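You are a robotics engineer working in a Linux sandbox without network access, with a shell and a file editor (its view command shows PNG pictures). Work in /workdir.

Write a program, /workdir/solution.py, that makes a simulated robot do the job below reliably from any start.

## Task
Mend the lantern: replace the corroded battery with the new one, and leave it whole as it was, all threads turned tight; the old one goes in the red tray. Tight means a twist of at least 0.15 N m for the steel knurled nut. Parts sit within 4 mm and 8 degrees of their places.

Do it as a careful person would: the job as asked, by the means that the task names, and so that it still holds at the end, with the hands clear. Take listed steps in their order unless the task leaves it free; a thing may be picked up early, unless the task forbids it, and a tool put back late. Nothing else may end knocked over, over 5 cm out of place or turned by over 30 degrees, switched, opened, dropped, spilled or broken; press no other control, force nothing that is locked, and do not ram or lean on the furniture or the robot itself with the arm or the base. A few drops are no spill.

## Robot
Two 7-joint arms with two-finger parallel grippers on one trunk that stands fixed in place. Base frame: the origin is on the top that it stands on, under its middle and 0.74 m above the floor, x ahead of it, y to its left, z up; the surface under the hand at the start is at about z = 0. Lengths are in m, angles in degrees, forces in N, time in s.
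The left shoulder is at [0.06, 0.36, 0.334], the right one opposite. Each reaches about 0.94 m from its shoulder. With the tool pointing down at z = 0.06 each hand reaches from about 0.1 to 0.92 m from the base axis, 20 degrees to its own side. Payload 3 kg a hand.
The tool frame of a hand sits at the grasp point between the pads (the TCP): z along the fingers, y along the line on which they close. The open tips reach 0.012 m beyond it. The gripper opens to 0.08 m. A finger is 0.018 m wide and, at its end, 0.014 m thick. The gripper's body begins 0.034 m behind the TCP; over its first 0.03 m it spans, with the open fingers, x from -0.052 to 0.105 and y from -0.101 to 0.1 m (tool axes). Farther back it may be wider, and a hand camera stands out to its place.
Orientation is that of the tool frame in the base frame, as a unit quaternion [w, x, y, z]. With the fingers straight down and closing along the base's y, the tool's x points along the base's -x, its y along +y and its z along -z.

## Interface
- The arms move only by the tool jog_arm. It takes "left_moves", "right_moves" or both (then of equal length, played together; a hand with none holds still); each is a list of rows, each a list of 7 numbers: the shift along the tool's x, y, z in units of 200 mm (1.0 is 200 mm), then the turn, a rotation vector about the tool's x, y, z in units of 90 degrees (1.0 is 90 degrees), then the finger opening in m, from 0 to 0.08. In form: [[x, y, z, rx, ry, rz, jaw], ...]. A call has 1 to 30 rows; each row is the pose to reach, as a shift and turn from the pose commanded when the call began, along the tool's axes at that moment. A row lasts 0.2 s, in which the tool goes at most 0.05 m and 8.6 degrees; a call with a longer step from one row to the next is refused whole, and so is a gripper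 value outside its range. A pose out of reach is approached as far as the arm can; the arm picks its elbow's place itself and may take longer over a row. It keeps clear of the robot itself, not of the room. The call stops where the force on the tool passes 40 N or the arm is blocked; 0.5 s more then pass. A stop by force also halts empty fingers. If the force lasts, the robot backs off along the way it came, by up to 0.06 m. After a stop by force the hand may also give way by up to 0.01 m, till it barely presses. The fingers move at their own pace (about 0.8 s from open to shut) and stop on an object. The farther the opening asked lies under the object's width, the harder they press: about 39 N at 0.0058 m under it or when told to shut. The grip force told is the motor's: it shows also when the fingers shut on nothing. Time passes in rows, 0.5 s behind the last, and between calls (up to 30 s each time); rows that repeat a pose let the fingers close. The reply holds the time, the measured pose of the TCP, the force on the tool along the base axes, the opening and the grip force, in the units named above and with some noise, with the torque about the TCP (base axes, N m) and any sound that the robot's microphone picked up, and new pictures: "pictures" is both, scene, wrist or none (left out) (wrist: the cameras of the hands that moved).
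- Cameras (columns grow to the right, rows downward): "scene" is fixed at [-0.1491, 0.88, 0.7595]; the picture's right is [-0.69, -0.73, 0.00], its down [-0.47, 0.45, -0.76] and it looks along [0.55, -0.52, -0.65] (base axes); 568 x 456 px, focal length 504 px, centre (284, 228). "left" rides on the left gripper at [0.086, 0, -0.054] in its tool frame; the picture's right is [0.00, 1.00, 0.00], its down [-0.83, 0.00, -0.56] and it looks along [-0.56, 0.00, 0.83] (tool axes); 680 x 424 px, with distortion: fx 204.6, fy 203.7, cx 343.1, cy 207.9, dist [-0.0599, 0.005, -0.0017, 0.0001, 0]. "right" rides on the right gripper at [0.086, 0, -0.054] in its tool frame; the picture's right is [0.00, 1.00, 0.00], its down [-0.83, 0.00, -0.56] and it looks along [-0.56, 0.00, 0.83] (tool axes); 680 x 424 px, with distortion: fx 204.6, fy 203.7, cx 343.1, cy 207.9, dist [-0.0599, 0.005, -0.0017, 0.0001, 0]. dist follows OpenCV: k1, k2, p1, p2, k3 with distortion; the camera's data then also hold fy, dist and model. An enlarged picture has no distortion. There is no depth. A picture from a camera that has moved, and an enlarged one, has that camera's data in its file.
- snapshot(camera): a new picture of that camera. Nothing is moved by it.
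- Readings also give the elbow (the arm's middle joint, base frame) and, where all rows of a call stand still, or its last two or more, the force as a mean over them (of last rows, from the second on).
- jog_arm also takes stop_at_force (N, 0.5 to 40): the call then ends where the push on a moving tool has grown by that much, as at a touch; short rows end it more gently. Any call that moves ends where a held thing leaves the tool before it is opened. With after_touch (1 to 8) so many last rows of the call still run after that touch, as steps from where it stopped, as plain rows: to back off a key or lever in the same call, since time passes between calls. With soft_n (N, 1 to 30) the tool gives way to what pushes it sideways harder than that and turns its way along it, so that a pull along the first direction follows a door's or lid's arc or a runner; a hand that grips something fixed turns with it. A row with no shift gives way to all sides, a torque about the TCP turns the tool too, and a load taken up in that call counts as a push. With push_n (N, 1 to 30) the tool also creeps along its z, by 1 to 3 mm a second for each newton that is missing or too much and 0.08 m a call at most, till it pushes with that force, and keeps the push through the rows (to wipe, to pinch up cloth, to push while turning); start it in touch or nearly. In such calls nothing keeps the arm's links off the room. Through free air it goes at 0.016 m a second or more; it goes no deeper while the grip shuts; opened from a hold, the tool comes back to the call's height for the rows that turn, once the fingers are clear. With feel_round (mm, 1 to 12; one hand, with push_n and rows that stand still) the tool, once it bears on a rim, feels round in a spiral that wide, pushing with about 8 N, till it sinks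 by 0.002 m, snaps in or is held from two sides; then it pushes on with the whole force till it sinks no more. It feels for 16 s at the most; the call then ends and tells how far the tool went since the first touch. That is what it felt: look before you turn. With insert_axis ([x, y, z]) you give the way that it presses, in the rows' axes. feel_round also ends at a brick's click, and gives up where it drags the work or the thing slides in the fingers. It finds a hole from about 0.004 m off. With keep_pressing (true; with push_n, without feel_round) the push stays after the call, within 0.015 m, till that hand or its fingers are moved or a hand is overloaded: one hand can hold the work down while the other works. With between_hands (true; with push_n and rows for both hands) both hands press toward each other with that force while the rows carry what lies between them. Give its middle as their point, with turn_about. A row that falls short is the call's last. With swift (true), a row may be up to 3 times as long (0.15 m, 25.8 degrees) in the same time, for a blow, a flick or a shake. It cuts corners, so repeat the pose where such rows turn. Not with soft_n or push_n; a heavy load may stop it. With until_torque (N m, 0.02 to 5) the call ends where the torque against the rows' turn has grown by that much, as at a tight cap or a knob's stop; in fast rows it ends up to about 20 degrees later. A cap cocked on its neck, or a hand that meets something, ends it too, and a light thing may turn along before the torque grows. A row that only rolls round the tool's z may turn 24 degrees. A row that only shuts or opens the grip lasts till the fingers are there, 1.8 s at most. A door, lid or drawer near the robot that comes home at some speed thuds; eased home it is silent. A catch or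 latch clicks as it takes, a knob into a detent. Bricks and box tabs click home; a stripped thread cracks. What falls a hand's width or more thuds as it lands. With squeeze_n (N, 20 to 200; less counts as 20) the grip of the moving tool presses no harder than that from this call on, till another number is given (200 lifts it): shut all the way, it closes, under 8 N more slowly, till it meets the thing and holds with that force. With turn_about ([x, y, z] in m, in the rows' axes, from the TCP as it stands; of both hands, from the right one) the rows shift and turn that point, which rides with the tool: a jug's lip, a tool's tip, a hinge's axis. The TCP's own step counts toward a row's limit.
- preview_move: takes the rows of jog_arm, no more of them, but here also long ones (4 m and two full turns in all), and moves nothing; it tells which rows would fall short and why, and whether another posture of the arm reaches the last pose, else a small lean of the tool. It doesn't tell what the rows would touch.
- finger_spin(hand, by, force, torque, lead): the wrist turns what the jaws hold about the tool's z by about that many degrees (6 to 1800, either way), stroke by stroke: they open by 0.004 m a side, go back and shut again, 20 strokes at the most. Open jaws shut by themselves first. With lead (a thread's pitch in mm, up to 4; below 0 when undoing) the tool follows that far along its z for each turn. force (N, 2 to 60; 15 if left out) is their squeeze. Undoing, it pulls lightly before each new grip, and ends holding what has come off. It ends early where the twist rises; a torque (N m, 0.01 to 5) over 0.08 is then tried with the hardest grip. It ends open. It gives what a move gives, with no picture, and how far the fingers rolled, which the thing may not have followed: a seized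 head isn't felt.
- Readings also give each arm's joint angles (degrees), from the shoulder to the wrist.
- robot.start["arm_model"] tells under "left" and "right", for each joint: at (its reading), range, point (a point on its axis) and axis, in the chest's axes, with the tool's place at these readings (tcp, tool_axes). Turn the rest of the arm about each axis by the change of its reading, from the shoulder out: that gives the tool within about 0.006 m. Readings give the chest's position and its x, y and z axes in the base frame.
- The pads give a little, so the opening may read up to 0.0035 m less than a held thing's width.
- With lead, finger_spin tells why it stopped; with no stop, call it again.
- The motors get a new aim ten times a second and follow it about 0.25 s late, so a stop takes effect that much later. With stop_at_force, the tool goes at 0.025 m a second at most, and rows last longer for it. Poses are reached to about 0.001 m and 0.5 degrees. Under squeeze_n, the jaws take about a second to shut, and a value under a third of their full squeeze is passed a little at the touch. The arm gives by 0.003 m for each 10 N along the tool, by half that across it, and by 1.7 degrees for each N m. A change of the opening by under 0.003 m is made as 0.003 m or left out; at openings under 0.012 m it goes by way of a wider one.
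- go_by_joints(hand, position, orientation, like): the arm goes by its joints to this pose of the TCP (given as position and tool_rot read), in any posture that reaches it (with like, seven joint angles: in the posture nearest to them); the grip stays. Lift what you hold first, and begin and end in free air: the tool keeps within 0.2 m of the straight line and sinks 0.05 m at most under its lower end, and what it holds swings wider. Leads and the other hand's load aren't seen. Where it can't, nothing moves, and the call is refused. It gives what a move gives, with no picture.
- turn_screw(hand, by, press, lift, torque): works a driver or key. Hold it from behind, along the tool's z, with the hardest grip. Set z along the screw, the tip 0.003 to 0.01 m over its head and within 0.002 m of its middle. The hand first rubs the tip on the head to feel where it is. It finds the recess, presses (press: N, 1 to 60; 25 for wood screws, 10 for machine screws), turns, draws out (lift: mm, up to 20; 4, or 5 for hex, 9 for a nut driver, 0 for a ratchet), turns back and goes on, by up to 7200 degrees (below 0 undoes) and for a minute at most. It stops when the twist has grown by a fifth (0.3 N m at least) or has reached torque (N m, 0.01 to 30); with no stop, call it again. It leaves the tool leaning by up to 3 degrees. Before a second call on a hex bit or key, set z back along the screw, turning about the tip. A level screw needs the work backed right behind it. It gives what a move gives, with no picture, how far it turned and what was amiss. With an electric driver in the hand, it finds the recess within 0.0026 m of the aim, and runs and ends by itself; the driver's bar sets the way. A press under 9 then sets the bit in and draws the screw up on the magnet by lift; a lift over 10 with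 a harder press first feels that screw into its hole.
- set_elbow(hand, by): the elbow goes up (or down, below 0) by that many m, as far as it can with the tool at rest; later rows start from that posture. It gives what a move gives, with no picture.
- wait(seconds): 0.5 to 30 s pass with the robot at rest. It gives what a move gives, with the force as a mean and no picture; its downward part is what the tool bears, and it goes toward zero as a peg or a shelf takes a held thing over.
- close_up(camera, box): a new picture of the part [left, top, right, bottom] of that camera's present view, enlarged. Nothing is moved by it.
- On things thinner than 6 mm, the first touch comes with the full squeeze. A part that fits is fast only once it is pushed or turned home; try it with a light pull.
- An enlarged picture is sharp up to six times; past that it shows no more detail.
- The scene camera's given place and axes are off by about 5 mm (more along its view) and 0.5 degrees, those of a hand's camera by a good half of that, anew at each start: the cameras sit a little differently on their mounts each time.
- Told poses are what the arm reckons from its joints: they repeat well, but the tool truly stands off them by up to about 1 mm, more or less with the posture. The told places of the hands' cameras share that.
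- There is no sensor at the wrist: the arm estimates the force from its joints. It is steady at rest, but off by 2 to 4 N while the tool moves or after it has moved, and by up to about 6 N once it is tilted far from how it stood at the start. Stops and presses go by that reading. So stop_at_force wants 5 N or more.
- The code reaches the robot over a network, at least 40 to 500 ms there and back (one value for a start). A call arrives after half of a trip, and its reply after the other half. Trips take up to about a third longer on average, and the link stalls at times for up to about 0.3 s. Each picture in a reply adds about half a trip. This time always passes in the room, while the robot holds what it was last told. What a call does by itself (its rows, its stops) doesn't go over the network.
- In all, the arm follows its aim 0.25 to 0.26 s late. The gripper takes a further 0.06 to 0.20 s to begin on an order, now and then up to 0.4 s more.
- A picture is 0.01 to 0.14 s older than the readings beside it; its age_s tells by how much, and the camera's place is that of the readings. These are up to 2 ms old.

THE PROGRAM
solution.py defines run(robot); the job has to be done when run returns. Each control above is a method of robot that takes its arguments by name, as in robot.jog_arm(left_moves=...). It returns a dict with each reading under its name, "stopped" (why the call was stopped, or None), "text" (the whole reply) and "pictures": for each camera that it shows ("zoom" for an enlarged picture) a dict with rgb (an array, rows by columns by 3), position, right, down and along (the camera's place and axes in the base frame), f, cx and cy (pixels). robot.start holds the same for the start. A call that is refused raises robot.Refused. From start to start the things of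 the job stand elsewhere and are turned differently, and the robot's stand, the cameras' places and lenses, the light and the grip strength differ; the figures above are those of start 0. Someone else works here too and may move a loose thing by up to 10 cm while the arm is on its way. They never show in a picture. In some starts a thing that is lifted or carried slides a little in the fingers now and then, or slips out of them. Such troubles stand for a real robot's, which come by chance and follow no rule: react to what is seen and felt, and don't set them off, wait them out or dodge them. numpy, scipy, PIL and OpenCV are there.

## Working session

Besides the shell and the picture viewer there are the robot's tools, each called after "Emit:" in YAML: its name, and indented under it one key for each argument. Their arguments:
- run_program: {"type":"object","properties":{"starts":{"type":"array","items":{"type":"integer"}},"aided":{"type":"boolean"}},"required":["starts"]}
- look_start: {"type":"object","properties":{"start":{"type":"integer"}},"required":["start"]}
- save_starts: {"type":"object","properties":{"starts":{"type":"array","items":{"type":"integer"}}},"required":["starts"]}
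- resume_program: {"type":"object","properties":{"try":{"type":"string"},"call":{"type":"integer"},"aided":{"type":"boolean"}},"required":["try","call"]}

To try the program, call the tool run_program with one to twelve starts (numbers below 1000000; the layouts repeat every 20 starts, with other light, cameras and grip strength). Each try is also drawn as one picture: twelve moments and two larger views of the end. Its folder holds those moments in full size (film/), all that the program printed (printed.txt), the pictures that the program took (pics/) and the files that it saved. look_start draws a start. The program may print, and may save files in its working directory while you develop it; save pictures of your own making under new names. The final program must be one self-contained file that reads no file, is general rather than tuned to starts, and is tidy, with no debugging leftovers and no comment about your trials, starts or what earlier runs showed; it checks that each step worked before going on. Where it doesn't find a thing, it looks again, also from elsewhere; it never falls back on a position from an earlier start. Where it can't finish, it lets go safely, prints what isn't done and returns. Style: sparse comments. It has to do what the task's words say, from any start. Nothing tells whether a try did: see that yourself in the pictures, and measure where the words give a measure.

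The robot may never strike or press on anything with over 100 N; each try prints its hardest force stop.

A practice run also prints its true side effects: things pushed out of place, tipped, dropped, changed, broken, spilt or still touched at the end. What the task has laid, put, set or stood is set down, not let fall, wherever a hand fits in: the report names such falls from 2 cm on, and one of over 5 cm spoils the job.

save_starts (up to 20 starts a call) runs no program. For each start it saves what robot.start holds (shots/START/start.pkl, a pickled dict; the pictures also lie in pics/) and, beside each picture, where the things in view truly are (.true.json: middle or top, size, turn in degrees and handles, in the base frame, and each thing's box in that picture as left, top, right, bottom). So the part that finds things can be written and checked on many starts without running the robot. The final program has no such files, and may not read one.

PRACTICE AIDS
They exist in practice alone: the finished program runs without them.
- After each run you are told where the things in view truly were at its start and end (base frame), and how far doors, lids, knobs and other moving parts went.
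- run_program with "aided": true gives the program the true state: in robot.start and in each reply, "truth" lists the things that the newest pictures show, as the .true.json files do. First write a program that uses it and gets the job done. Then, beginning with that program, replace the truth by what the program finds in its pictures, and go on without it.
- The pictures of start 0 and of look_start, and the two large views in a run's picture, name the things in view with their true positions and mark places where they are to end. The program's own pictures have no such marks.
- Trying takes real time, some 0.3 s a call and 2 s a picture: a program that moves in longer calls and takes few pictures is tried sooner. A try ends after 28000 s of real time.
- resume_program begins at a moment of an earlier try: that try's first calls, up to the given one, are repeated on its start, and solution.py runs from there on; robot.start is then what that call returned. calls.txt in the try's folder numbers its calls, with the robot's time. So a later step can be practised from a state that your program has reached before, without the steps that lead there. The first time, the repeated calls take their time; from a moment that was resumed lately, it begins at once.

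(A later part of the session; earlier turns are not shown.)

View /workdir/v/m.png

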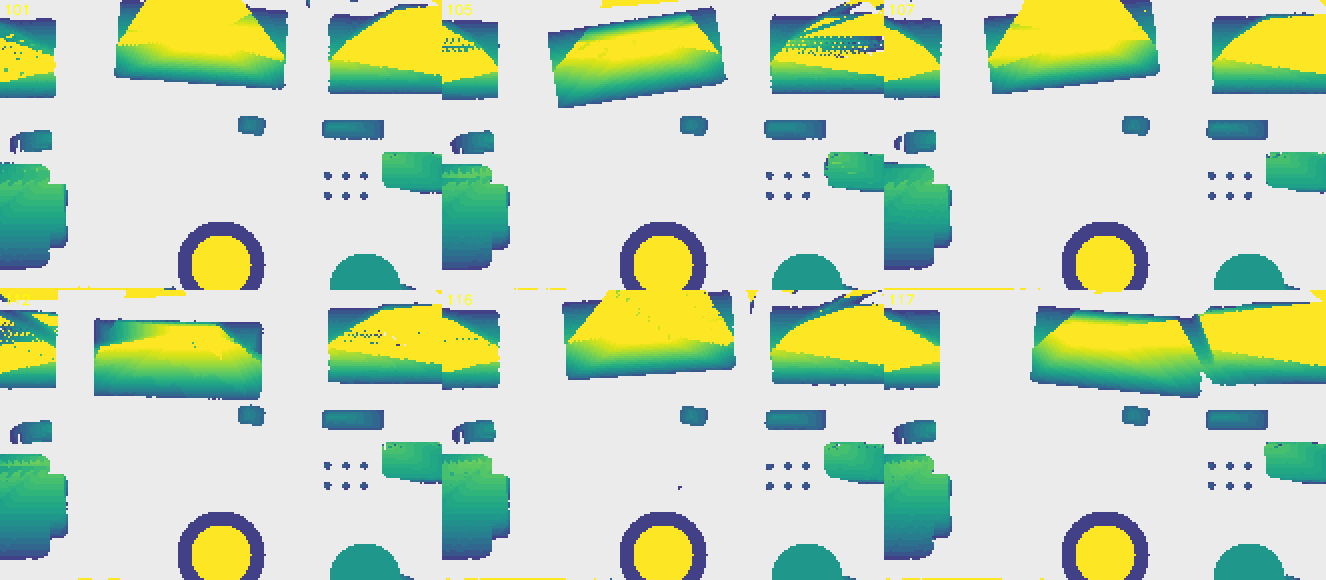

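```bash
cd /workdir && ls && wc -l src/*.py && cat src/motion.py src/camera.py
```

```text
__pycache__
ba.out
ba.py
ba_src
build.sh
dev.py
geo.py
ik.py
kin.py
mont.py
pics
runs
shots
solution.py
src
src_v0
src_v1
start0
t1.py
t10.py
t11.py
t2.py
t3.py
t4.py
t5.py
t6.py
t7.py
t8.py
t9.py
tab.py
tb.sh
tn.sh
tv.sh
v
   72 src/base0.py
   44 src/bench.py
   93 src/camera.py
   15 src/dev.py
  351 src/job.py
  143 src/look.py
  183 src/motion.py
  147 src/parts.py
  155 src/plan.py
  242 src/shape.py
  100 src/trace.py
   41 src/x1.py
   34 src/x2.py
   28 src/x3.py
   38 src/x4.py
 1686 total
from contextlib import suppress
from functools import cached_property, lru_cache
from itertools import product
from operator import itemgetter

import cv2
import numpy as np
from scipy import ndimage
from scipy.spatial import ConvexHull
from scipy.spatial.transform import Rotation

UP = np.array([0.0, 0.0, 1.0])
DOWN = np.diag([-1.0, 1.0, -1.0])


class Trouble(Exception):
    pass


def turn(axis, degrees):
    return Rotation.from_euler(axis, degrees, degrees=True).as_matrix()


def down(yaw, pitch=0.0):
    """Fingers down, hand camera looking toward yaw; pitch leans the wrist that way too."""
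    return turn('z', yaw) @ turn('y', pitch) @ DOWN


def wrap(angle, period=360.0):
    return (angle + period / 2) % period - period / 2


def heading(v):
    return np.degrees(np.arctan2(v[..., 1], v[..., 0]))


def yaw_of(R):
    return heading(R[:, 1]) - 90


def rotvec(R):
    return Rotation.from_matrix(R).as_rotvec()


def spin(v):
    return Rotation.from_rotvec(v).as_matrix()


class Pose:
    def __init__(self, p, R=np.eye(3)):
        self.p, self.R = np.array(p, float), R

    def __matmul__(self, other):
        return Pose(self.place(other.p), self.R @ other.R)

    def place(self, points):
        return np.asarray(points, float) @ self.R.T + self.p

    def local(self, points):
        return (np.asarray(points, float) - self.p) @ self.R

    def inverse(self):
        return Pose(self.local(np.zeros(3)), self.R.T)

    def nudged(self, d):
        return Pose(self.p + d[:3], spin(d[3:]) @ self.R)

    def way_to(self, other):
        return np.concatenate([other.p - self.p, rotvec(other.R @ self.R.T)])

    def apart(self, other):
        """Distance and angle."""
        d = self.way_to(other)
        return np.array([np.linalg.norm(d[:3]), np.degrees(np.linalg.norm(d[3:]))])

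    def raised(self, height):
        return Pose(self.p + UP * height, self.R)

    def at_least(self, z):
        return self.raised(max(z - self.p[2], 0))

    def backed(self, length):
        return Pose(self.p - self.R[:, 2] * length, self.R)

    def turned(self, degrees):
        return Pose(self.p, turn('z', degrees) @ self.R)

    @property
    def yaw(self):
        return heading(self.R[:, 0])


def standing(x, y, z=0.0, yaw=0.0):
    return Pose([x, y, z], turn('z', yaw))


class Arm:
    WRIST, CRANK = 0.207, 0.088
    FOREARM = np.array([(inward, side, rise) for inward, rise in ((0.04, -0.05), (0.09, -0.065), (0.14, -0.045), (0.18, -0.01))
                        for side in (-0.07, -0.035, 0, 0.035, 0.07)])

    def __init__(self, robot, hand):
        self.robot, self.hand, self.jaw = robot, hand, 0.08
        self.shoulder = np.add(robot.start['chest position'], robot.start['arm_model'][hand]['point'][0])
        self.mid_roll = -45 if hand == 'left' else 45
        self.read(robot.start)
        self.aim = self.tool

    def read(self, reply):
        w, x, y, z = reply[self.hand + '_tool_rot']
        self.tool = Pose(reply[self.hand + '_position'], Rotation.from_quat([x, y, z, w]).as_matrix())
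        self.width, self.load = reply[self.hand + '_width'], reply[self.hand + '_ft_force'][2]
        return reply['stopped']

    def reaches(self, p, R, margin=0.0):
        """Whether the tool can stand at p, and come to it from above."""
        to_shoulder = self.shoulder - p + self.WRIST * R[:, 2] - np.multiply.outer(np.linspace(0, 0.16, 5), UP)[:, None]
        along = to_shoulder @ R[:, 2]
        span = np.hypot(along, np.sqrt(np.sum(to_shoulder ** 2, -1) - along ** 2) - self.CRANK)
        roll = wrap(yaw_of(R) - heading(p - self.shoulder) - self.mid_roll)
        within = (span > 0.219 + margin) & (span < 0.67 - margin) & (along > -0.75 * span)
        return within.all(0) & (np.abs(roll) < 154 - 800 * margin)

    def forearm(self, p, R):
        """Points under the wrist and the forearm while the tool is at p."""
        wrist = p - self.WRIST * R[:, 2]
        inward = (self.shoulder - wrist) * [1, 1, 0]
        inward /= np.linalg.norm(inward, axis=-1, keepdims=True)
        axes = np.stack(np.broadcast_arrays(inward, np.cross(UP, inward), UP), -2)
        return wrist[..., None, :] + self.FOREARM @ axes

    def polar(self, pose):
        """The wrist's bearing, distance and height from the shoulder, the tool's lean, and its roll."""
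        wrist = pose.backed(self.WRIST).p - self.shoulder
        R = turn('z', -heading(wrist)) @ pose.R
        lean = np.cross(R[:, 2], UP)
        lean /= np.sinc(np.arccos(min(-R[2, 2], 1)) / np.pi)
        roll = wrap(yaw_of(spin(-lean) @ R) - self.mid_roll)
        return np.array([heading(wrist), np.hypot(*wrist[:2]), wrist[2], *lean, roll])

    def from_polar(self, bearing, distance, height, *lean_and_roll):
        *lean, roll = lean_and_roll
        arm = Pose(self.shoulder, turn('z', bearing)) @ Pose([distance, 0, height], spin(lean) @ down(roll + self.mid_roll))
        return arm.backed(-self.WRIST)

    def steps(self, way, step, arc=False):
        """Poses along the way, no more than step apart; with arc, the way leads round the shoulder."""
        poses = []
        for start, end in zip(way, way[1:]):
            def pose(t):
                if arc:
                    return self.from_polar(*(self.polar(start) * (1 - t) + self.polar(end) * t))
                return start.nudged(start.way_to(end) * t)

            pace = 100 * np.max([pose(t).apart(pose(t + 0.01)) for t in (0, 0.5, 0.99)], 0)
            n = max(1, int(np.ceil(np.max(pace / [step, min(8.0, step * 400)]))))
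            poses += [pose(k / n) for k in range(1, n + 1)]
        return poses

    def row(self, pose, jaw):
        step = self.aim.inverse() @ pose
        return [*(step.p / 0.2).tolist(), *(rotvec(step.R) / (np.pi / 2)).tolist(), float(jaw)]

    def jog(self, poses_and_jaws, pressing=False, **options):
        """Returns whether a touch ended the move. Rows count from the commanded pose, which aim keeps track of."""
        rows = [self.row(*item) for item in poses_and_jaws]
        stopped = self.read(self.robot.jog_arm(**{self.hand + '_moves': rows}, **options))
        self.aim, self.jaw = poses_and_jaws[-1]
        miss = np.max(self.aim.apart(self.tool) / [0.002, 1.7]) * (not pressing)
        self.aim = self.aim.nudged(self.aim.way_to(self.tool) * (1.0 if stopped or miss > 1 else 0.0 if pressing else 0.3))
        if stopped and 'force on the tool changed' in stopped:
            return True
        if stopped or miss > 3:
            raise Trouble(stopped or 'the arm fell short')
        return False

    def go(self, *way, jaw=None, step=0.04, arc=False, **options):
        poses = self.steps([self.aim, *way], step, arc)
        jaw = self.jaw if jaw is None else jaw
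        return any(self.jog([(pose, jaw) for pose in poses[k:k + 30]], **options) for k in range(0, len(poses), 30))

    def grip(self, jaw):
        self.jog([(self.aim, jaw)] * 2)


COLOURS = ('green', 'orange', 'red', 'dark', 'steel', 'casing', 'bench', 'tape')
BENCH = np.array([-0.055, 0.115])


def ramp(value, zero, one):
    return np.clip((value - zero) / (one - zero), 0, 1)


def chroma(rgb):
    return -np.diff(np.log(rgb + 8), axis=-1)


class Lens:
    """What is learnt about a camera: how it sits off its told place, and its colour cast."""

    def __init__(self):
        self.mount, self.cast = np.zeros(6), np.zeros(2)


class View:
    def __init__(self, picture, lens, hidden_by=()):
        self.rgb = np.array(picture['rgb'][..., :3], np.float32)
        self.smooth = cv2.GaussianBlur(self.rgb, (0, 0), 0.8)
        self.size = np.array(self.rgb.shape[1::-1])
        axes = np.array([picture['right'], picture['down'], picture['along']], float)
        self.told = Pose(picture['position'], Rotation.from_matrix(axes.T).as_matrix())
        self.focal = np.array([picture['f'], picture.get('fy') or picture['f']], float)
        self.centre = np.array([picture['cx'], picture['cy']], float)
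        self.dist = np.array(picture.get('dist', np.zeros(5)), float)
        self.lens, self.hidden_by = lens, list(hidden_by)

    @cached_property
    def colours(self):
        """How much each pixel looks like each of COLOURS."""
        level = self.smooth.mean(2)
        rg, gb = np.moveaxis(chroma(self.smooth) - self.lens.cast, 2, 0)
        tint = np.hypot(rg, gb)
        off_bench = np.hypot((gb - rg - BENCH[1] + BENCH[0]) / 2, (rg + gb - BENCH.sum()) / 2.5)
        bench = ramp(off_bench, 0.055, 0.025) * ramp(level, 50, 75)
        green = ramp(rg, -0.15, -0.32)
        return np.array([
            green,
            ramp(rg, 0.2, 0.4) * ramp(gb - 0.4 * rg, -0.03, 0.1),
            ramp(rg, 0.25, 0.5) * ramp(gb - 0.4 * rg, 0.05, -0.08),
            ramp(level, 160, 60) * ramp(tint, 0.4, 0.2) * (1 - bench),
            np.maximum(ramp(level, 70, 110) * ramp(tint, 0.25, 0.12) * ramp(gb - rg, 0.14, 0.07), ramp(level, 215, 240)),
            np.maximum(ramp(tint, 0.35, 0.2) * (1 - bench), green),
            bench,
            ramp(gb - rg, 0.15, 0.25) * ramp(rg + gb, 0.1, 0.2) * ramp(rg, -0.15, -0.08) * ramp(level, 50, 75)], np.float32)

    @cached_property
    def bare(self):
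        level = self.smooth.mean(2)
        spotless = ramp(level / (cv2.morphologyEx(level, cv2.MORPH_CLOSE, np.ones((13, 13))) + 1), 0.6, 0.8)
        return cv2.erode(cv2.medianBlur(self.colours[-2] + self.colours[-1], 5) * spotless, np.ones((3, 3)))

    def camera(self, extra=0.0):
        d = self.lens.mount + extra
        return self.told @ Pose(d[:3], spin(d[3:]))

    def project(self, points, extra=0.0):
        q = self.camera(extra).local(points)
        depth = np.maximum(q[..., 2], 1e-4)
        x, y = q[..., 0] / depth, q[..., 1] / depth
        k1, k2, p1, p2, k3 = self.dist
        r = np.minimum(x * x + y * y, 9.0)
        gain = 1 + r * (k1 + r * (k2 + r * k3))
        uv = np.stack([x * gain + 2 * p1 * x * y + p2 * (r + 2 * x * x),
                       y * gain + p1 * (r + 2 * y * y) + 2 * p2 * x * y], -1)
        return np.clip(uv * self.focal + self.centre, -1e4, 1e4)

    def inside(self, uv, margin=2):
        return np.all((uv > margin) & (uv < self.size - 1 - margin), -1)

    def unhidden(self, points, things):
        eye, seen = self.camera().p, np.ones(len(points), bool)
        for shape, pose in [*things, *self.hidden_by]:
            seen &= ~shape.hides(pose.local(points), pose.local(eye))
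        return seen


def lookup(image, uv, outside=0.0):
    flat = uv.astype(np.float32).reshape(-1, uv.shape[-2], 2)
    out = cv2.remap(image, flat, None, cv2.INTER_LINEAR, borderValue=(outside,) * 4)
    return out.reshape(uv.shape[:-1] + image.shape[2:])


def grid(centre, half, cell, z):
    x = centre[0] + np.arange(-half[0], half[0] + cell / 2, cell)
    y = centre[1] + np.arange(-half[1], half[1] + cell / 2, cell)
    return np.stack(np.broadcast_arrays(x[:, None], y[None, :], z), -1)
```

```bash
cd /workdir && cat src/shape.py src/parts.py src/bench.py
```

```text
def box(x, y, z, corner=0.0):
    """Corner points in mm; x and y are half sizes or ranges, z is a range."""
    spans = [(-s, s) if np.isscalar(s) else s for s in (x, y, z)]
    rounding = [(1, 0, 0), (0, 1, 0), (0, 0, 1), (.707, .707, 0), (.707, 0, .707), (0, .707, .707)]
    return np.unique([[spans[k][s[k]] + (2 * s[k] - 1) * corner * (d[k] - 1) for k in range(3)]
                      for s in np.ndindex(2, 2, 2) for d in rounding], axis=0)


def ring(x, radius, z, n=24):
    a = np.arange(n) * 2 * np.pi / n
    return np.stack([x + radius * np.cos(a), radius * np.sin(a), np.full(n, float(z))], -1)


def lathe(x, *profile):
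    return np.vstack([ring(x, radius, z) for radius, z in profile])


def patch(x, y, z):
    return np.array([[x[0], -y, z], [x[1], -y, z], [x[1], y, z], [x[0], y, z]], float)


class Shape:
    """Convex pieces (colour, points in mm), and outlines on level faces with their colour on the left."""

    def __init__(self, pieces, marks=()):
        self.pieces, self.marks, self.planes, edges, tints = pieces, marks, [], [], []
        for colour, points in pieces:
            hull = ConvexHull(points / 1000)
            self.planes.append(np.unique(hull.equations.round(6), axis=0))
            for i, k in np.ndindex(len(hull.simplices), 3):
                j = hull.neighbors[i, k]
                m, n = hull.equations[[i, j], :3]
                if j > i and m @ n < 0.9999:
                    edges.append([*hull.points[np.delete(hull.simplices[i], k)], m, n, (m + n) / 2])
                    tints.append(COLOURS.index(colour))
        for colour, points in marks:
            facing = UP if points[0, 2] > 0 else -UP
            for a, b in zip(points / 1000, np.roll(points, -1, 0) / 1000):
                edges.append([a, b, facing, facing, np.cross(b - a, UP) / np.linalg.norm(b - a)])
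                tints.append(COLOURS.index(colour))
        self.a, self.b, self.m, self.n, self.out = np.array(edges).transpose(1, 0, 2)
        self.tint, self.bend = np.array(tints), np.sum(self.m * self.n, 1)
        self.corners = np.vstack([points for _, points in pieces]) / 1000
        self.middle = (self.corners.min(0) + self.corners.max(0)) / 2

    def lying(self, R):
        """The pose that is turned by R and touches the bench, with its middle over the origin."""
        return Pose([*-R[:2] @ self.middle, -np.min(self.corners @ R[2])], R)

    def hides(self, points, eye):
        hidden = np.zeros(len(points), bool)
        for planes in self.planes:
            start = points @ planes[:, :3].T + planes[:, 3] + 0.0002
            rise = (eye - points) @ planes[:, :3].T
            t = -start / np.where(np.abs(rise) < 1e-12, 1e-12, rise)
            hidden |= np.where(rise < 0, t, 0).max(1, initial=0) < np.where(rise >= 0, t, 1).min(1, initial=1)
        return hidden

    @cached_property
    def cloud(self):
        points = np.linspace(self.a, self.b, 11).reshape(-1, 3)
        points = np.vstack([points * [k, k, 1] for k in (1, 0.5, 0)])
        return points[np.unique((points / 0.012).round(), axis=0, return_index=True)[1]]

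    def top(self, pose, points):
        """The height of the upper side at each point's place, and its colour (-1: the shape is not there)."""
        height, tint = np.zeros(points.shape[:-1]), np.full(points.shape[:-1], -1)
        for (colour, _), planes in zip(self.pieces, self.planes):
            slope = planes[:, :3] @ pose.R[2]
            slope[np.abs(slope) < 1e-6] = 1e-9
            z = -(pose.local(points * [1, 1, 0]) @ planes[:, :3].T + planes[:, 3]) / slope
            top = np.where(slope > 0, z, 9).min(-1)
            higher = top > np.maximum(np.where(slope < 0, z, -9).max(-1), height)
            height[higher], tint[higher] = top[higher], COLOURS.index(colour)
        return height, tint

    def from_above(self, pose):
        """Points on the upper side with their colours, and points just beside the shape."""
        corners = pose.place(self.corners)
        low, high = corners.min(0), corners.max(0)
        cell = np.sqrt(np.prod((high - low)[:2])) / 14
        points = grid((low + high) / 2, (high - low) / 2 + 2.5 * cell, cell, 0.0)
        points[..., 2], tint = self.top(pose, points)
        own = pose.local(points)
        for colour, outline in self.marks:
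            a = outline / 1000
            left = np.cross(np.roll(a, -1, 0) - a, own[..., None, :] - a)[..., 2] > 0
            tint[left.all(2) & (np.abs(own[..., 2] - a[0, 2]) < 0.002)] = COLOURS.index(colour)
        gap, nearest = ndimage.distance_transform_edt(tint < 0, return_indices=True)
        points[..., 2] = points[tuple(nearest)][..., 2]
        return points[tint >= 0], tint[tint >= 0], points[(gap > 1.2) & (gap < 2.3)]

    def outline(self, pose, view, spacing, others=()):
        """Points on the edges in view, the outward way in the picture, and the colour that ends there (-1: none)."""
        sight = pose.local(view.camera().p) - self.a
        first, second = np.sum(self.m * sight, 1) > 0, np.sum(self.n * sight, 1) > 0
        crease = first & second & (self.bend < 0.5)
        shown = np.flatnonzero((first != second) | crease | (first & (self.bend == 1)))
        a, b = pose.place(self.a[shown]), pose.place(self.b[shown])
        length = np.clip(np.linalg.norm(view.project(a) - view.project(b), axis=1), 1e-6, 600)
        ends = np.cumsum(length)
        at = np.arange(0, ends[-1], spacing)
        k = np.searchsorted(ends, at)
        points = b[k] + (a - b)[k] * ((ends[k] - at) / length[k])[:, None]
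        uv = view.project(points)
        across = (view.project(points + (b - a)[k] * 0.01) - uv)[:, ::-1] * [-1, 1]
        outward = view.project(points + self.out[shown[k]] @ pose.R.T * 1e-4) - uv
        across *= (np.sign(np.sum(across * outward, 1)) / (np.linalg.norm(across, axis=1) + 1e-12))[:, None]
        keep = view.inside(uv) & view.unhidden(points, [(self, pose), *others])
        return points[keep], across[keep], np.where(crease, -1, self.tint)[shown[k]][keep]


def nearest_edges(view, uv, across, tint, reach):
    """For each point the offset in pixels to the likeliest edge across it, and a weight for that."""
    offsets = np.arange(-reach - 3, reach + 3.1, 0.5)
    line = uv[:, None] + offsets[:, None] * across[:, None]
    side = across[:, None, ::-1] * [-1, 1]
    profile = sum(lookup(view.smooth, line + k * side) for k in (-1.2, 0, 1.2)) / 3
    slope = np.linalg.norm(profile[:, 6:-4] - profile[:, 4:-6], axis=2)
    before, here, after = slope[:, :-2], slope[:, 1:-1], slope[:, 2:]
    strength = here / (profile[:, 6:-6].mean(2) + 40)
    agrees = np.zeros_like(here)
    for k in set(tint) - {-1}:
        colour = lookup(view.colours[k], line[tint == k])
        agrees[tint == k] = colour[:, 1:-11] - colour[:, 11:-1]
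    peak = (here > before) & (here >= after) & (strength > 0.025) & view.inside(line[:, 6:-6])
    worth = peak * strength / (strength + 0.1) * np.clip(0.25 + agrees, 0.03, 1)
    offsets = offsets[6:-6]
    k = np.argmax(worth * np.exp(-0.5 * (offsets / (0.7 * reach)) ** 2), 1)
    i = np.arange(len(uv))
    bow = np.minimum(before - 2 * here + after, -1e-6)[i, k]
    return offsets[k] + np.clip(0.25 * (before - after)[i, k] / bow, -0.5, 0.5), worth[i, k]


FLAT = np.diag([0.02, 0.02, 0, 0, 0, 0.3])
SLID = np.diag([0, 0, 0.005, 0, 0, 0])
STUCK = np.diag([0.001, 0.001, 0.02, 0.05, 0.05, 0.02])
FREE = np.diag([0.01, 0.01, 0.01, 0.3, 0.3, 0.3])
MOUNT = np.array([0.003, 0.003, 0.003, 0.006, 0.006, 0.006])


def fit(shape, pose, views, doubt=FLAT, others=(), reach=0.004, calibrate=False):
    """Move the pose till the shape's edges lie on the pictures'; returns it and the share that do."""
    moved, share, lens = np.zeros(6), 0.0, views[0].lens
    for stage in (1, 1, 0.7, 0.5, 0.35, 0.25, 0.15, 0.1, 0, 0):
        H, g = np.eye(12), -np.concatenate([moved, lens.mount / MOUNT * calibrate])
        hits, total = 0.0, 1e-9
        for view in views:
            scale = view.focal[0] / np.linalg.norm(pose.place(shape.corners.mean(0)) - view.camera().p)
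            span = int(np.clip(reach * stage * scale, 2, 30))
            points, across, tint = shape.outline(pose, view, 3, others)
            if len(points) < 5:
                continue
            uv = view.project(points)
            offset, worth = nearest_edges(view, uv, across, tint, span)
            shifts = [view.project(pose.nudged(d * 1e-3).place(pose.local(points))) for d in doubt.T]
            shifts += [view.project(points, d * 1e-3) for d in np.diag(MOUNT)] if calibrate else [uv] * 6
            J = np.sum((np.array(shifts) - uv) * across, 2).T * 1e3
            weight = worth / (1 + (offset / (0.35 * span)) ** 2) / span
            H += J.T @ (J * weight[:, None])
            g += J.T @ (offset * weight)
            hits += np.sum((worth > 0) & (np.abs(offset) < max(1.0, 0.0005 * scale)))
            total += len(points)
        step = np.linalg.solve(H, g)
        pose, moved, share = pose.nudged(doubt @ step[:6]), moved + step[:6], hits / total
        lens.mount += step[6:] * MOUNT
    return pose, share


def best_fit(shape, guesses, view, doubt=FLAT, others=(), reach=0.004):
    best = (None, -1.0)
    for guess in guesses:
        best = max(best, fit(shape, guess, [view], doubt, others, reach), key=lambda found: found[1])
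        if best[1] > 0.8:
            break
    return best


def aligned(shape, pose, views, others, reach=0.01):
    """The pose, shifted along the bench and turned a little, at which the most edges lie on the pictures' edges."""
    middle = Pose(pose.place(shape.middle))
    turns = [middle.turned(angle) @ middle.inverse() for angle in (0, -4, 4)]
    shifts, score = grid((0, 0), (reach, reach), reach / 5, 0.0).reshape(-1, 3), np.zeros((3, 121))
    for view in views:
        scale = view.focal[0] / np.linalg.norm(middle.p - view.camera().p)
        points, across, tint = shape.outline(pose, view, max(3, scale / 400), others)
        if len(points):
            uv = view.project(np.array([turned.place(points) for turned in turns])[:, None] + shifts[:, None])
            inner, outer = (uv + side * across * max(1.2, scale * reach / 7) for side in (-1, 1))
            step = np.linalg.norm(lookup(view.smooth, inner) - lookup(view.smooth, outer), axis=-1)
            agrees = np.zeros_like(step)
            for k in set(tint) - {-1}:
                agrees[..., tint == k] = np.subtract(*(lookup(view.colours[k], at[:, :, tint == k]) for at in (inner, outer)))
            score += np.sum(step / (step + 25) * np.clip(0.5 + agrees, 0, 1), -1)
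    i, j = np.unravel_index(score.argmax(), score.shape)
    return Pose(shifts[j]) @ turns[i] @ pose


def likeness(sight, views, R=np.eye(3), places=np.zeros((1, 3))):
    """How well the colours seen agree with a shape's sight from above, turned by R and moved to each of the places."""
    points, tint, beside = sight
    kinds, counts = np.unique(tint, return_counts=True)
    scores, weights = [], []
    for view in views:
        uv = view.project(places[:, None] + points @ R.T)
        shares = [lookup(view.colours[k], uv[:, tint == k]).mean(1) for k in kinds]
        spill = lookup(view.colours[kinds[counts.argmax()]], view.project(places[:, None] + beside @ R.T)).mean(1)
        inner = np.exp(np.average(np.log(np.array(shares) + 0.05), 0, np.sqrt(counts)))
        scores.append(inner * (1 - 0.8 * spill))
        weights.append(view.inside(uv).mean(1) ** 2)
    return np.sum(np.multiply(scores, weights), 0) / (np.sum(weights, 0) + 0.3)


def search(shape, rest, views, centre, half, others, period):
    """The likeliest poses of the shape resting that way within half of the centre, on the bench or on the others."""
    sight = points, tint, _ = shape.from_above(rest)
    cell = min(np.ptp(points[:, :2], axis=0).min() / 6, 0.008)
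    places = grid(centre, half, cell, 0.0)
    places[..., 2] = np.max([places[..., 2], *[other.top(pose, places)[0] for other, pose in others]], 0)
    key = points[tint == tint.min()]
    seen = [lookup(v.colours[tint.min()], v.project(places + UP * np.median(key[:, 2])), np.nan) for v in views]
    away = ndimage.distance_transform_edt(np.nansum(np.subtract(seen, 0.5), 0) <= 0) * cell
    places = places[away < np.hypot(*key[:, :2].T).min() + 1.5 * cell]
    for twin in (pose.place(shape.middle) for other, pose in others if other is shape):
        places = places[np.linalg.norm((places - twin)[:, :2], axis=1) > 4 * cell]
    period = period if abs(rest.R[2, 2]) > 0.99 else 360
    yaws = np.arange(0, period, max(12, 60 * cell / np.abs(points[:, :2]).max()))
    scores = np.array([likeness(sight, views, turn('z', yaw), places) for yaw in yaws]) if len(places) else np.zeros(1)
    found = []
    while len(found) < 4 and scores.max() > 0.2:
        i, j = np.unravel_index(scores.argmax(), scores.shape)
        found.append((scores.max(), standing(*places[j], yaws[i]) @ rest))
        scores[np.ix_(np.abs(wrap(yaws - yaws[i], period)) < 30, np.linalg.norm(places - places[j], axis=1) < 0.02)] = 0
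    return found


def judge(shape, guess, views, doubt, others):
    """A score from edges and colours, the share of edges found, and the pose after a fit."""
    pose, share = fit(shape, aligned(shape, guess, views, others), views, doubt, others, 0.006)
    return share * likeness(shape.from_above(pose), views)[0], share, pose


STUD, STUD_TOP, CLEAR = 43, 0.147, 0.162
THREAD, LEAD = 2160, 0.001
STROKE, GAIN = 40, 77.5
HOVER, PUSH = 0.06, 0.0105
PROBES = [turn('z', 360 * k / n)[:, 0] * radius for radius, n in ((0.0015, 6), (0.003, 12)) for k in range(n)]


def holes(colour, radius, *heights, xs=(-STUD, STUD)):
    return [(colour, ring(x, radius, z)[::-1]) for x in xs for z in heights]


def lamp(*profile):
    return lathe(0, *profile)[:, [0, 2, 1]] * [1, -1, 1] + [0, 0, 40.4]


BATTERY = Shape([('casing', box(23.45, 23.45, (0, 100), 1.9)), *[('steel', lathe(x, (3, 100), (3, 104.9))) for x in (-13, 13)]],
                [('red', patch((-21.1, -5), 19.1, 100))])
BODY = Shape([('orange', box(51.35, 28.75, (0, 78))), ('orange', lamp((23, 28.75), (37, 60.9))),
              ('dark', lamp((39.3, 60.9), (39.3, 74.9))),
              *[('steel', lathe(x, (2.95, 78), (2.95, 145.9), (2.45, 146.7))) for x in (-STUD, STUD)]],
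             [('dark', patch((-24.4, 24.4), 24.4, 78)), ('red', patch((-37.8, -27.8), 20, 78))])
BRIDGE = Shape([('green', box(48.6, 10.05, (0, 12)))],
               holes('green', 3.6, 0, 12) + holes('green', 4.6, 12, xs=(-13, 13))
               + [('orange', patch(x, 4.1, 12)) for x in ((-39.1, -17.9), (17.9, 39.1))])
HOOD = Shape([('orange', box(52.75, 28.85, (0, 47)))], holes('orange', 4.25, 47))
HANDLE = Shape([('dark', box(51.8, 11.85, (0, 6))), ('dark', box(6.5, 39.5, (0, 6))),
                *[('dark', box(6.5, y, (6, 31))) for y in ((32.7, 39.5), (-39.5, -32.7))],
                ('dark', box(7.75, 41.8, (30.3, 43.9), 3.2))], holes('dark', 3.5, 0, 6))
NUT = Shape([('steel', lathe(0, (10.55, 2.65), (10.55, 14))), ('steel', lathe(0, (6, 0), (6, 2.65)))],
            holes('steel', 3.05, 0, 14, xs=(0,)))
TRAY = Shape([('red', np.vstack([box(65, 58, (0, 30)), box(58, 65, (0, 30)), box(63, 63, (0, 30))]))])
HOLLOW_TRAY = Shape([('red', box(62, 62, (0, 4)))]
                    + [('red', box((59, 65), 63, (0, 30)) @ turn('z', yaw)) for yaw in range(0, 360, 90)])
FILLING = Shape([('casing', box(42, 42, (0, 110)))])


@lru_cache
def joined(*parts):
    def moved(items, part):
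        return [(colour, points + part.seat.p * 1000) for colour, points in items]
    return Shape([item for part in parts for item in moved(part.shape.pieces, part)])


def hand_shape(opening):
    y = opening * 500
    pad = box(9.5, (y, y + 14.5), (-9, 12))
    knuckle = np.vstack([box(9.5, (y + 4, y + 14.5), (-9, -8)), box(11, (y + 12, y + 26), (-24, -22))])
    root = box(12, (y + 2, y + 27), (-38, -23))
    fingers = [piece * [1, side, 1] for piece in (pad, knuckle, root) for side in (1, -1)]
    return Shape([('casing', piece) for piece in (*fingers, box((-30, 22), 100, (-90, -36)))])


@lru_cache
def hand_points(opening):
    """The hand's underside in the tool frame."""
    y = opening / 2
    plates = [((0, s * (y + 0.007)), (0.009, 0.007), 0.012) for s in (1, -1)]
    plates += [((0, s * (y + 0.017)), (0.009, 0.009), -0.01) for s in (1, -1)]
    plates += [((0, 0), (0.027, 0.103), -0.035), ((-0.04, 0), (0.012, 0.018), -0.044), ((0.083, 0), (0.023, 0.02), -0.053),
               ((0, 0), (0.045, 0.045), -0.09), ((0.11, 0), (0.008, 0.02), -0.088), ((-0.04, 0.04), (0.03, 0.03), -0.118),
               ((0, 0), (0.06, 0.06), -0.16), ((0, 0), (0.07, 0.07), -0.24)]
    spaced = [[np.linspace(c - h, c + h, int(h / 0.011) + 2) for c, h in zip(centre, half)] + [[z]]
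              for centre, half, z in plates]
    return np.vstack([np.stack(np.meshgrid(*axes), -1).reshape(-1, 3) for axes in spaced])


def strain(tool, opening):
    """The cost of a leaning hand; without bound where it would meet the bench."""
    lean, lowest = np.arccos(min(-tool.R[2, 2], 1)), tool.p[2] + np.min(hand_points(opening) @ tool.R[2])
    return 0.3 * lean ** 2 if lean < 1.1 and lowest > 0.002 else np.inf


class Grip(Pose):
    """The tool's pose on a part, the width between the pads there, and the cost of so poor a hold."""

    def __init__(self, p, R, width, cost=0.0, play=0.012):
        super().__init__(p, R)
        self.width, self.opening, self.cost = width, width + play, cost


def pinches(shape, axis, width, middle, span):
    """Grips from all round that close along the axis: on the middle, moved by span toward the hand (mm)."""
    y, grips = np.eye(3)['xyz'.index(axis)], {}
    for angle, back, side, least in product(range(0, 360, 10), (-0.008, 0.0, 0.004, 0.008), (1, -1), (0.01, 0.6)):
        z = turn(axis, angle) @ np.roll(y, 1)
        p = (middle - np.sign(z) * (np.abs(z) > least) * span) / 1000 - z * back
        grip = Grip(p, np.column_stack([side * np.cross(y, z), side * y, z]), width / 1000,
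                    np.linalg.norm(p + z * back - shape.middle) + 1500 * (back + 0.008) ** 2)
        across, aside, deep = grip.local(shape.cloud).T
        in_the_way = (np.abs(across) < 0.014) & (deep < 0.016) & (np.abs(aside) > grip.width / 2 + 0.002)
        if deep.min() > -0.027 and not in_the_way.any():
            grips[angle, side, *p] = grip
    return list(grips.values())


class Part:
    """seat: its pose on the lantern; grip: the plain one, which mounts it; rests: the ways it lies, upright first."""

    def __init__(self, name, shape, period=360, seat=(0.0, 0.0), grip=None, rests=(), pinch=()):
        self.name, self.shape, self.period, self.grip = name, shape, period, grip
        self.seat = standing(seat[0], 0, seat[1])
        self.rests = [shape.lying(turn('zy', angles)) for angles in ((0, 0), *rests)]
        self.grips = [grip, *[other for way in pinch for other in pinches(shape, *way)]]
        self.pose, self.slack = None, 0.0

    @property
    def middle(self):
        return self.pose.place(self.shape.middle)

    @property
    def stands(self):
        return self.pose.R[2, 2] > 0.999 and self.pose.p[2] < 0.006

    @property
    def proud(self):
        """How far above its seat a nut stands, slack degrees from tight."""
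        return np.clip(self.slack, 0, THREAD) / 360 * LEAD

    def alike(self, pose):
        return [pose @ standing(0, 0, 0, yaw) for yaw in range(0, 360, self.period)]

    def release(self, rest, hold, opening):
        """The cost of setting it down at rest, and its pose then: tipped, if it will fall back, to spare the hand."""
        axis, poses = np.cross(UP, rest.R @ hold.R[:, 2]), []
        for tip in np.radians([0, 10, 20, 30, 40]):
            R = spin(axis / (np.linalg.norm(axis) + 1e-9) * tip) @ rest.R
            pivot = self.shape.corners[np.argmin(self.shape.corners @ R[2])]
            poses.append(Pose(rest.place(pivot) * [1, 1, 0] - R @ pivot, R))
        rising = np.cumprod(np.diff([pose.place(self.shape.middle)[2] for pose in poses]) > 0)
        return min(((strain(pose @ hold, opening) + 0.3 * k, pose) for k, pose in enumerate(poses[:max(1, rising.sum())])),
                   key=itemgetter(0))

    @cached_property
    def to_go(self):
        """For each grip, the cost of setting down and taking anew till the plain grip is reached."""
        take = np.array([[strain(rest @ grip, grip.opening) + grip.cost for grip in self.grips] for rest in self.rests])
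        leave = np.array([[self.release(rest, grip, grip.opening)[0] if (rest @ grip).R[2, 2] < 0.05 else np.inf
                           for grip in self.grips] for rest in self.rests])
        to_go = np.array([0] + [np.inf] * (len(self.grips) - 1))
        for _ in range(4):
            to_go[1:] = np.min(leave + 1 + np.min(take + to_go, 1)[:, None], 0)[1:]
        return to_go

    def takings(self, pose):
        return [(strain(pose @ grip, grip.opening) + grip.cost + to_go, grip) for grip, to_go in zip(self.grips, self.to_go)]


class Bench:
    """Heights of all that stands on the bench, carved from where the pictures show its bare top."""
    CELL, LEVEL, LEVELS = 0.005, 0.01, 28

    def __init__(self, views, shoulder, chest, known):
        self.cells = grid(shoulder[:2] + [0.3, 0.0], (0.36, 0.55), self.CELL, 0.0)
        self.height = np.full(self.cells.shape[:2], self.LEVELS * self.LEVEL, np.float32)
        for z in np.arange(self.LEVELS)[::-1] * self.LEVEL:
            self.height[np.max([lookup(v.bare, v.project(self.cells + UP * z)) for v in views], 0) > 0.55] = z
        explained = np.max([self.cover(*thing) for thing in known], 0) > 0
        near = ndimage.binary_dilation(explained, iterations=14)
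        explained[near] |= ~np.any([v.unhidden(self.cells[near], known) for v in views], 0)
        self.height[ndimage.distance_transform_edt(~explained) < 4] = 0
        for column, radius, height in ((shoulder, 0.11, 0.01), (shoulder, 0.075, 0.28), (chest, 0.09, 0.08)):
            self.height[np.linalg.norm((self.cells - column)[..., :2], axis=2) < radius] = height

    def index(self, points):
        ij = np.round((points[..., :2] - self.cells[0, 0, :2]) / self.CELL).astype(int)
        return tuple(np.moveaxis(np.clip(ij, 0, np.array(self.height.shape) - 1), -1, 0))

    def cover(self, shape, pose):
        height = np.zeros_like(self.height)
        for _, points in shape.pieces:
            corners = pose.place(points / 1000)
            piece = np.zeros_like(height)
            outline = cv2.convexHull(np.stack(self.index(corners)[::-1], -1).astype(np.int32))
            cv2.fillConvexPoly(piece, outline, float(corners[:, 2].max()))
            height = np.maximum(height, piece)
        return height

    def room(self, things):
        """A function that tells how near a set of points comes to anything as high as they; below 0: how deep into it."""
        height = np.max([self.height, *[self.cover(*thing) for thing in things]], 0)
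        layers = [(height > max(z - 0.002, 0)).astype(np.uint8) for z in np.arange(0, 0.3, 0.0025)]
        outside, inside = np.minimum([[cv2.distanceTransform(layer ^ flip, cv2.DIST_L2, 5) for layer in layers]
                                      for flip in (1, 0)], 40)
        gaps = (outside - inside - 0.5) * self.CELL

        def gap(points):
            level = np.clip(points[..., 2] / 0.0025, 0, len(layers) - 1).astype(int)
            return gaps[(level, *self.index(points))].min(-1)
        return gap
```

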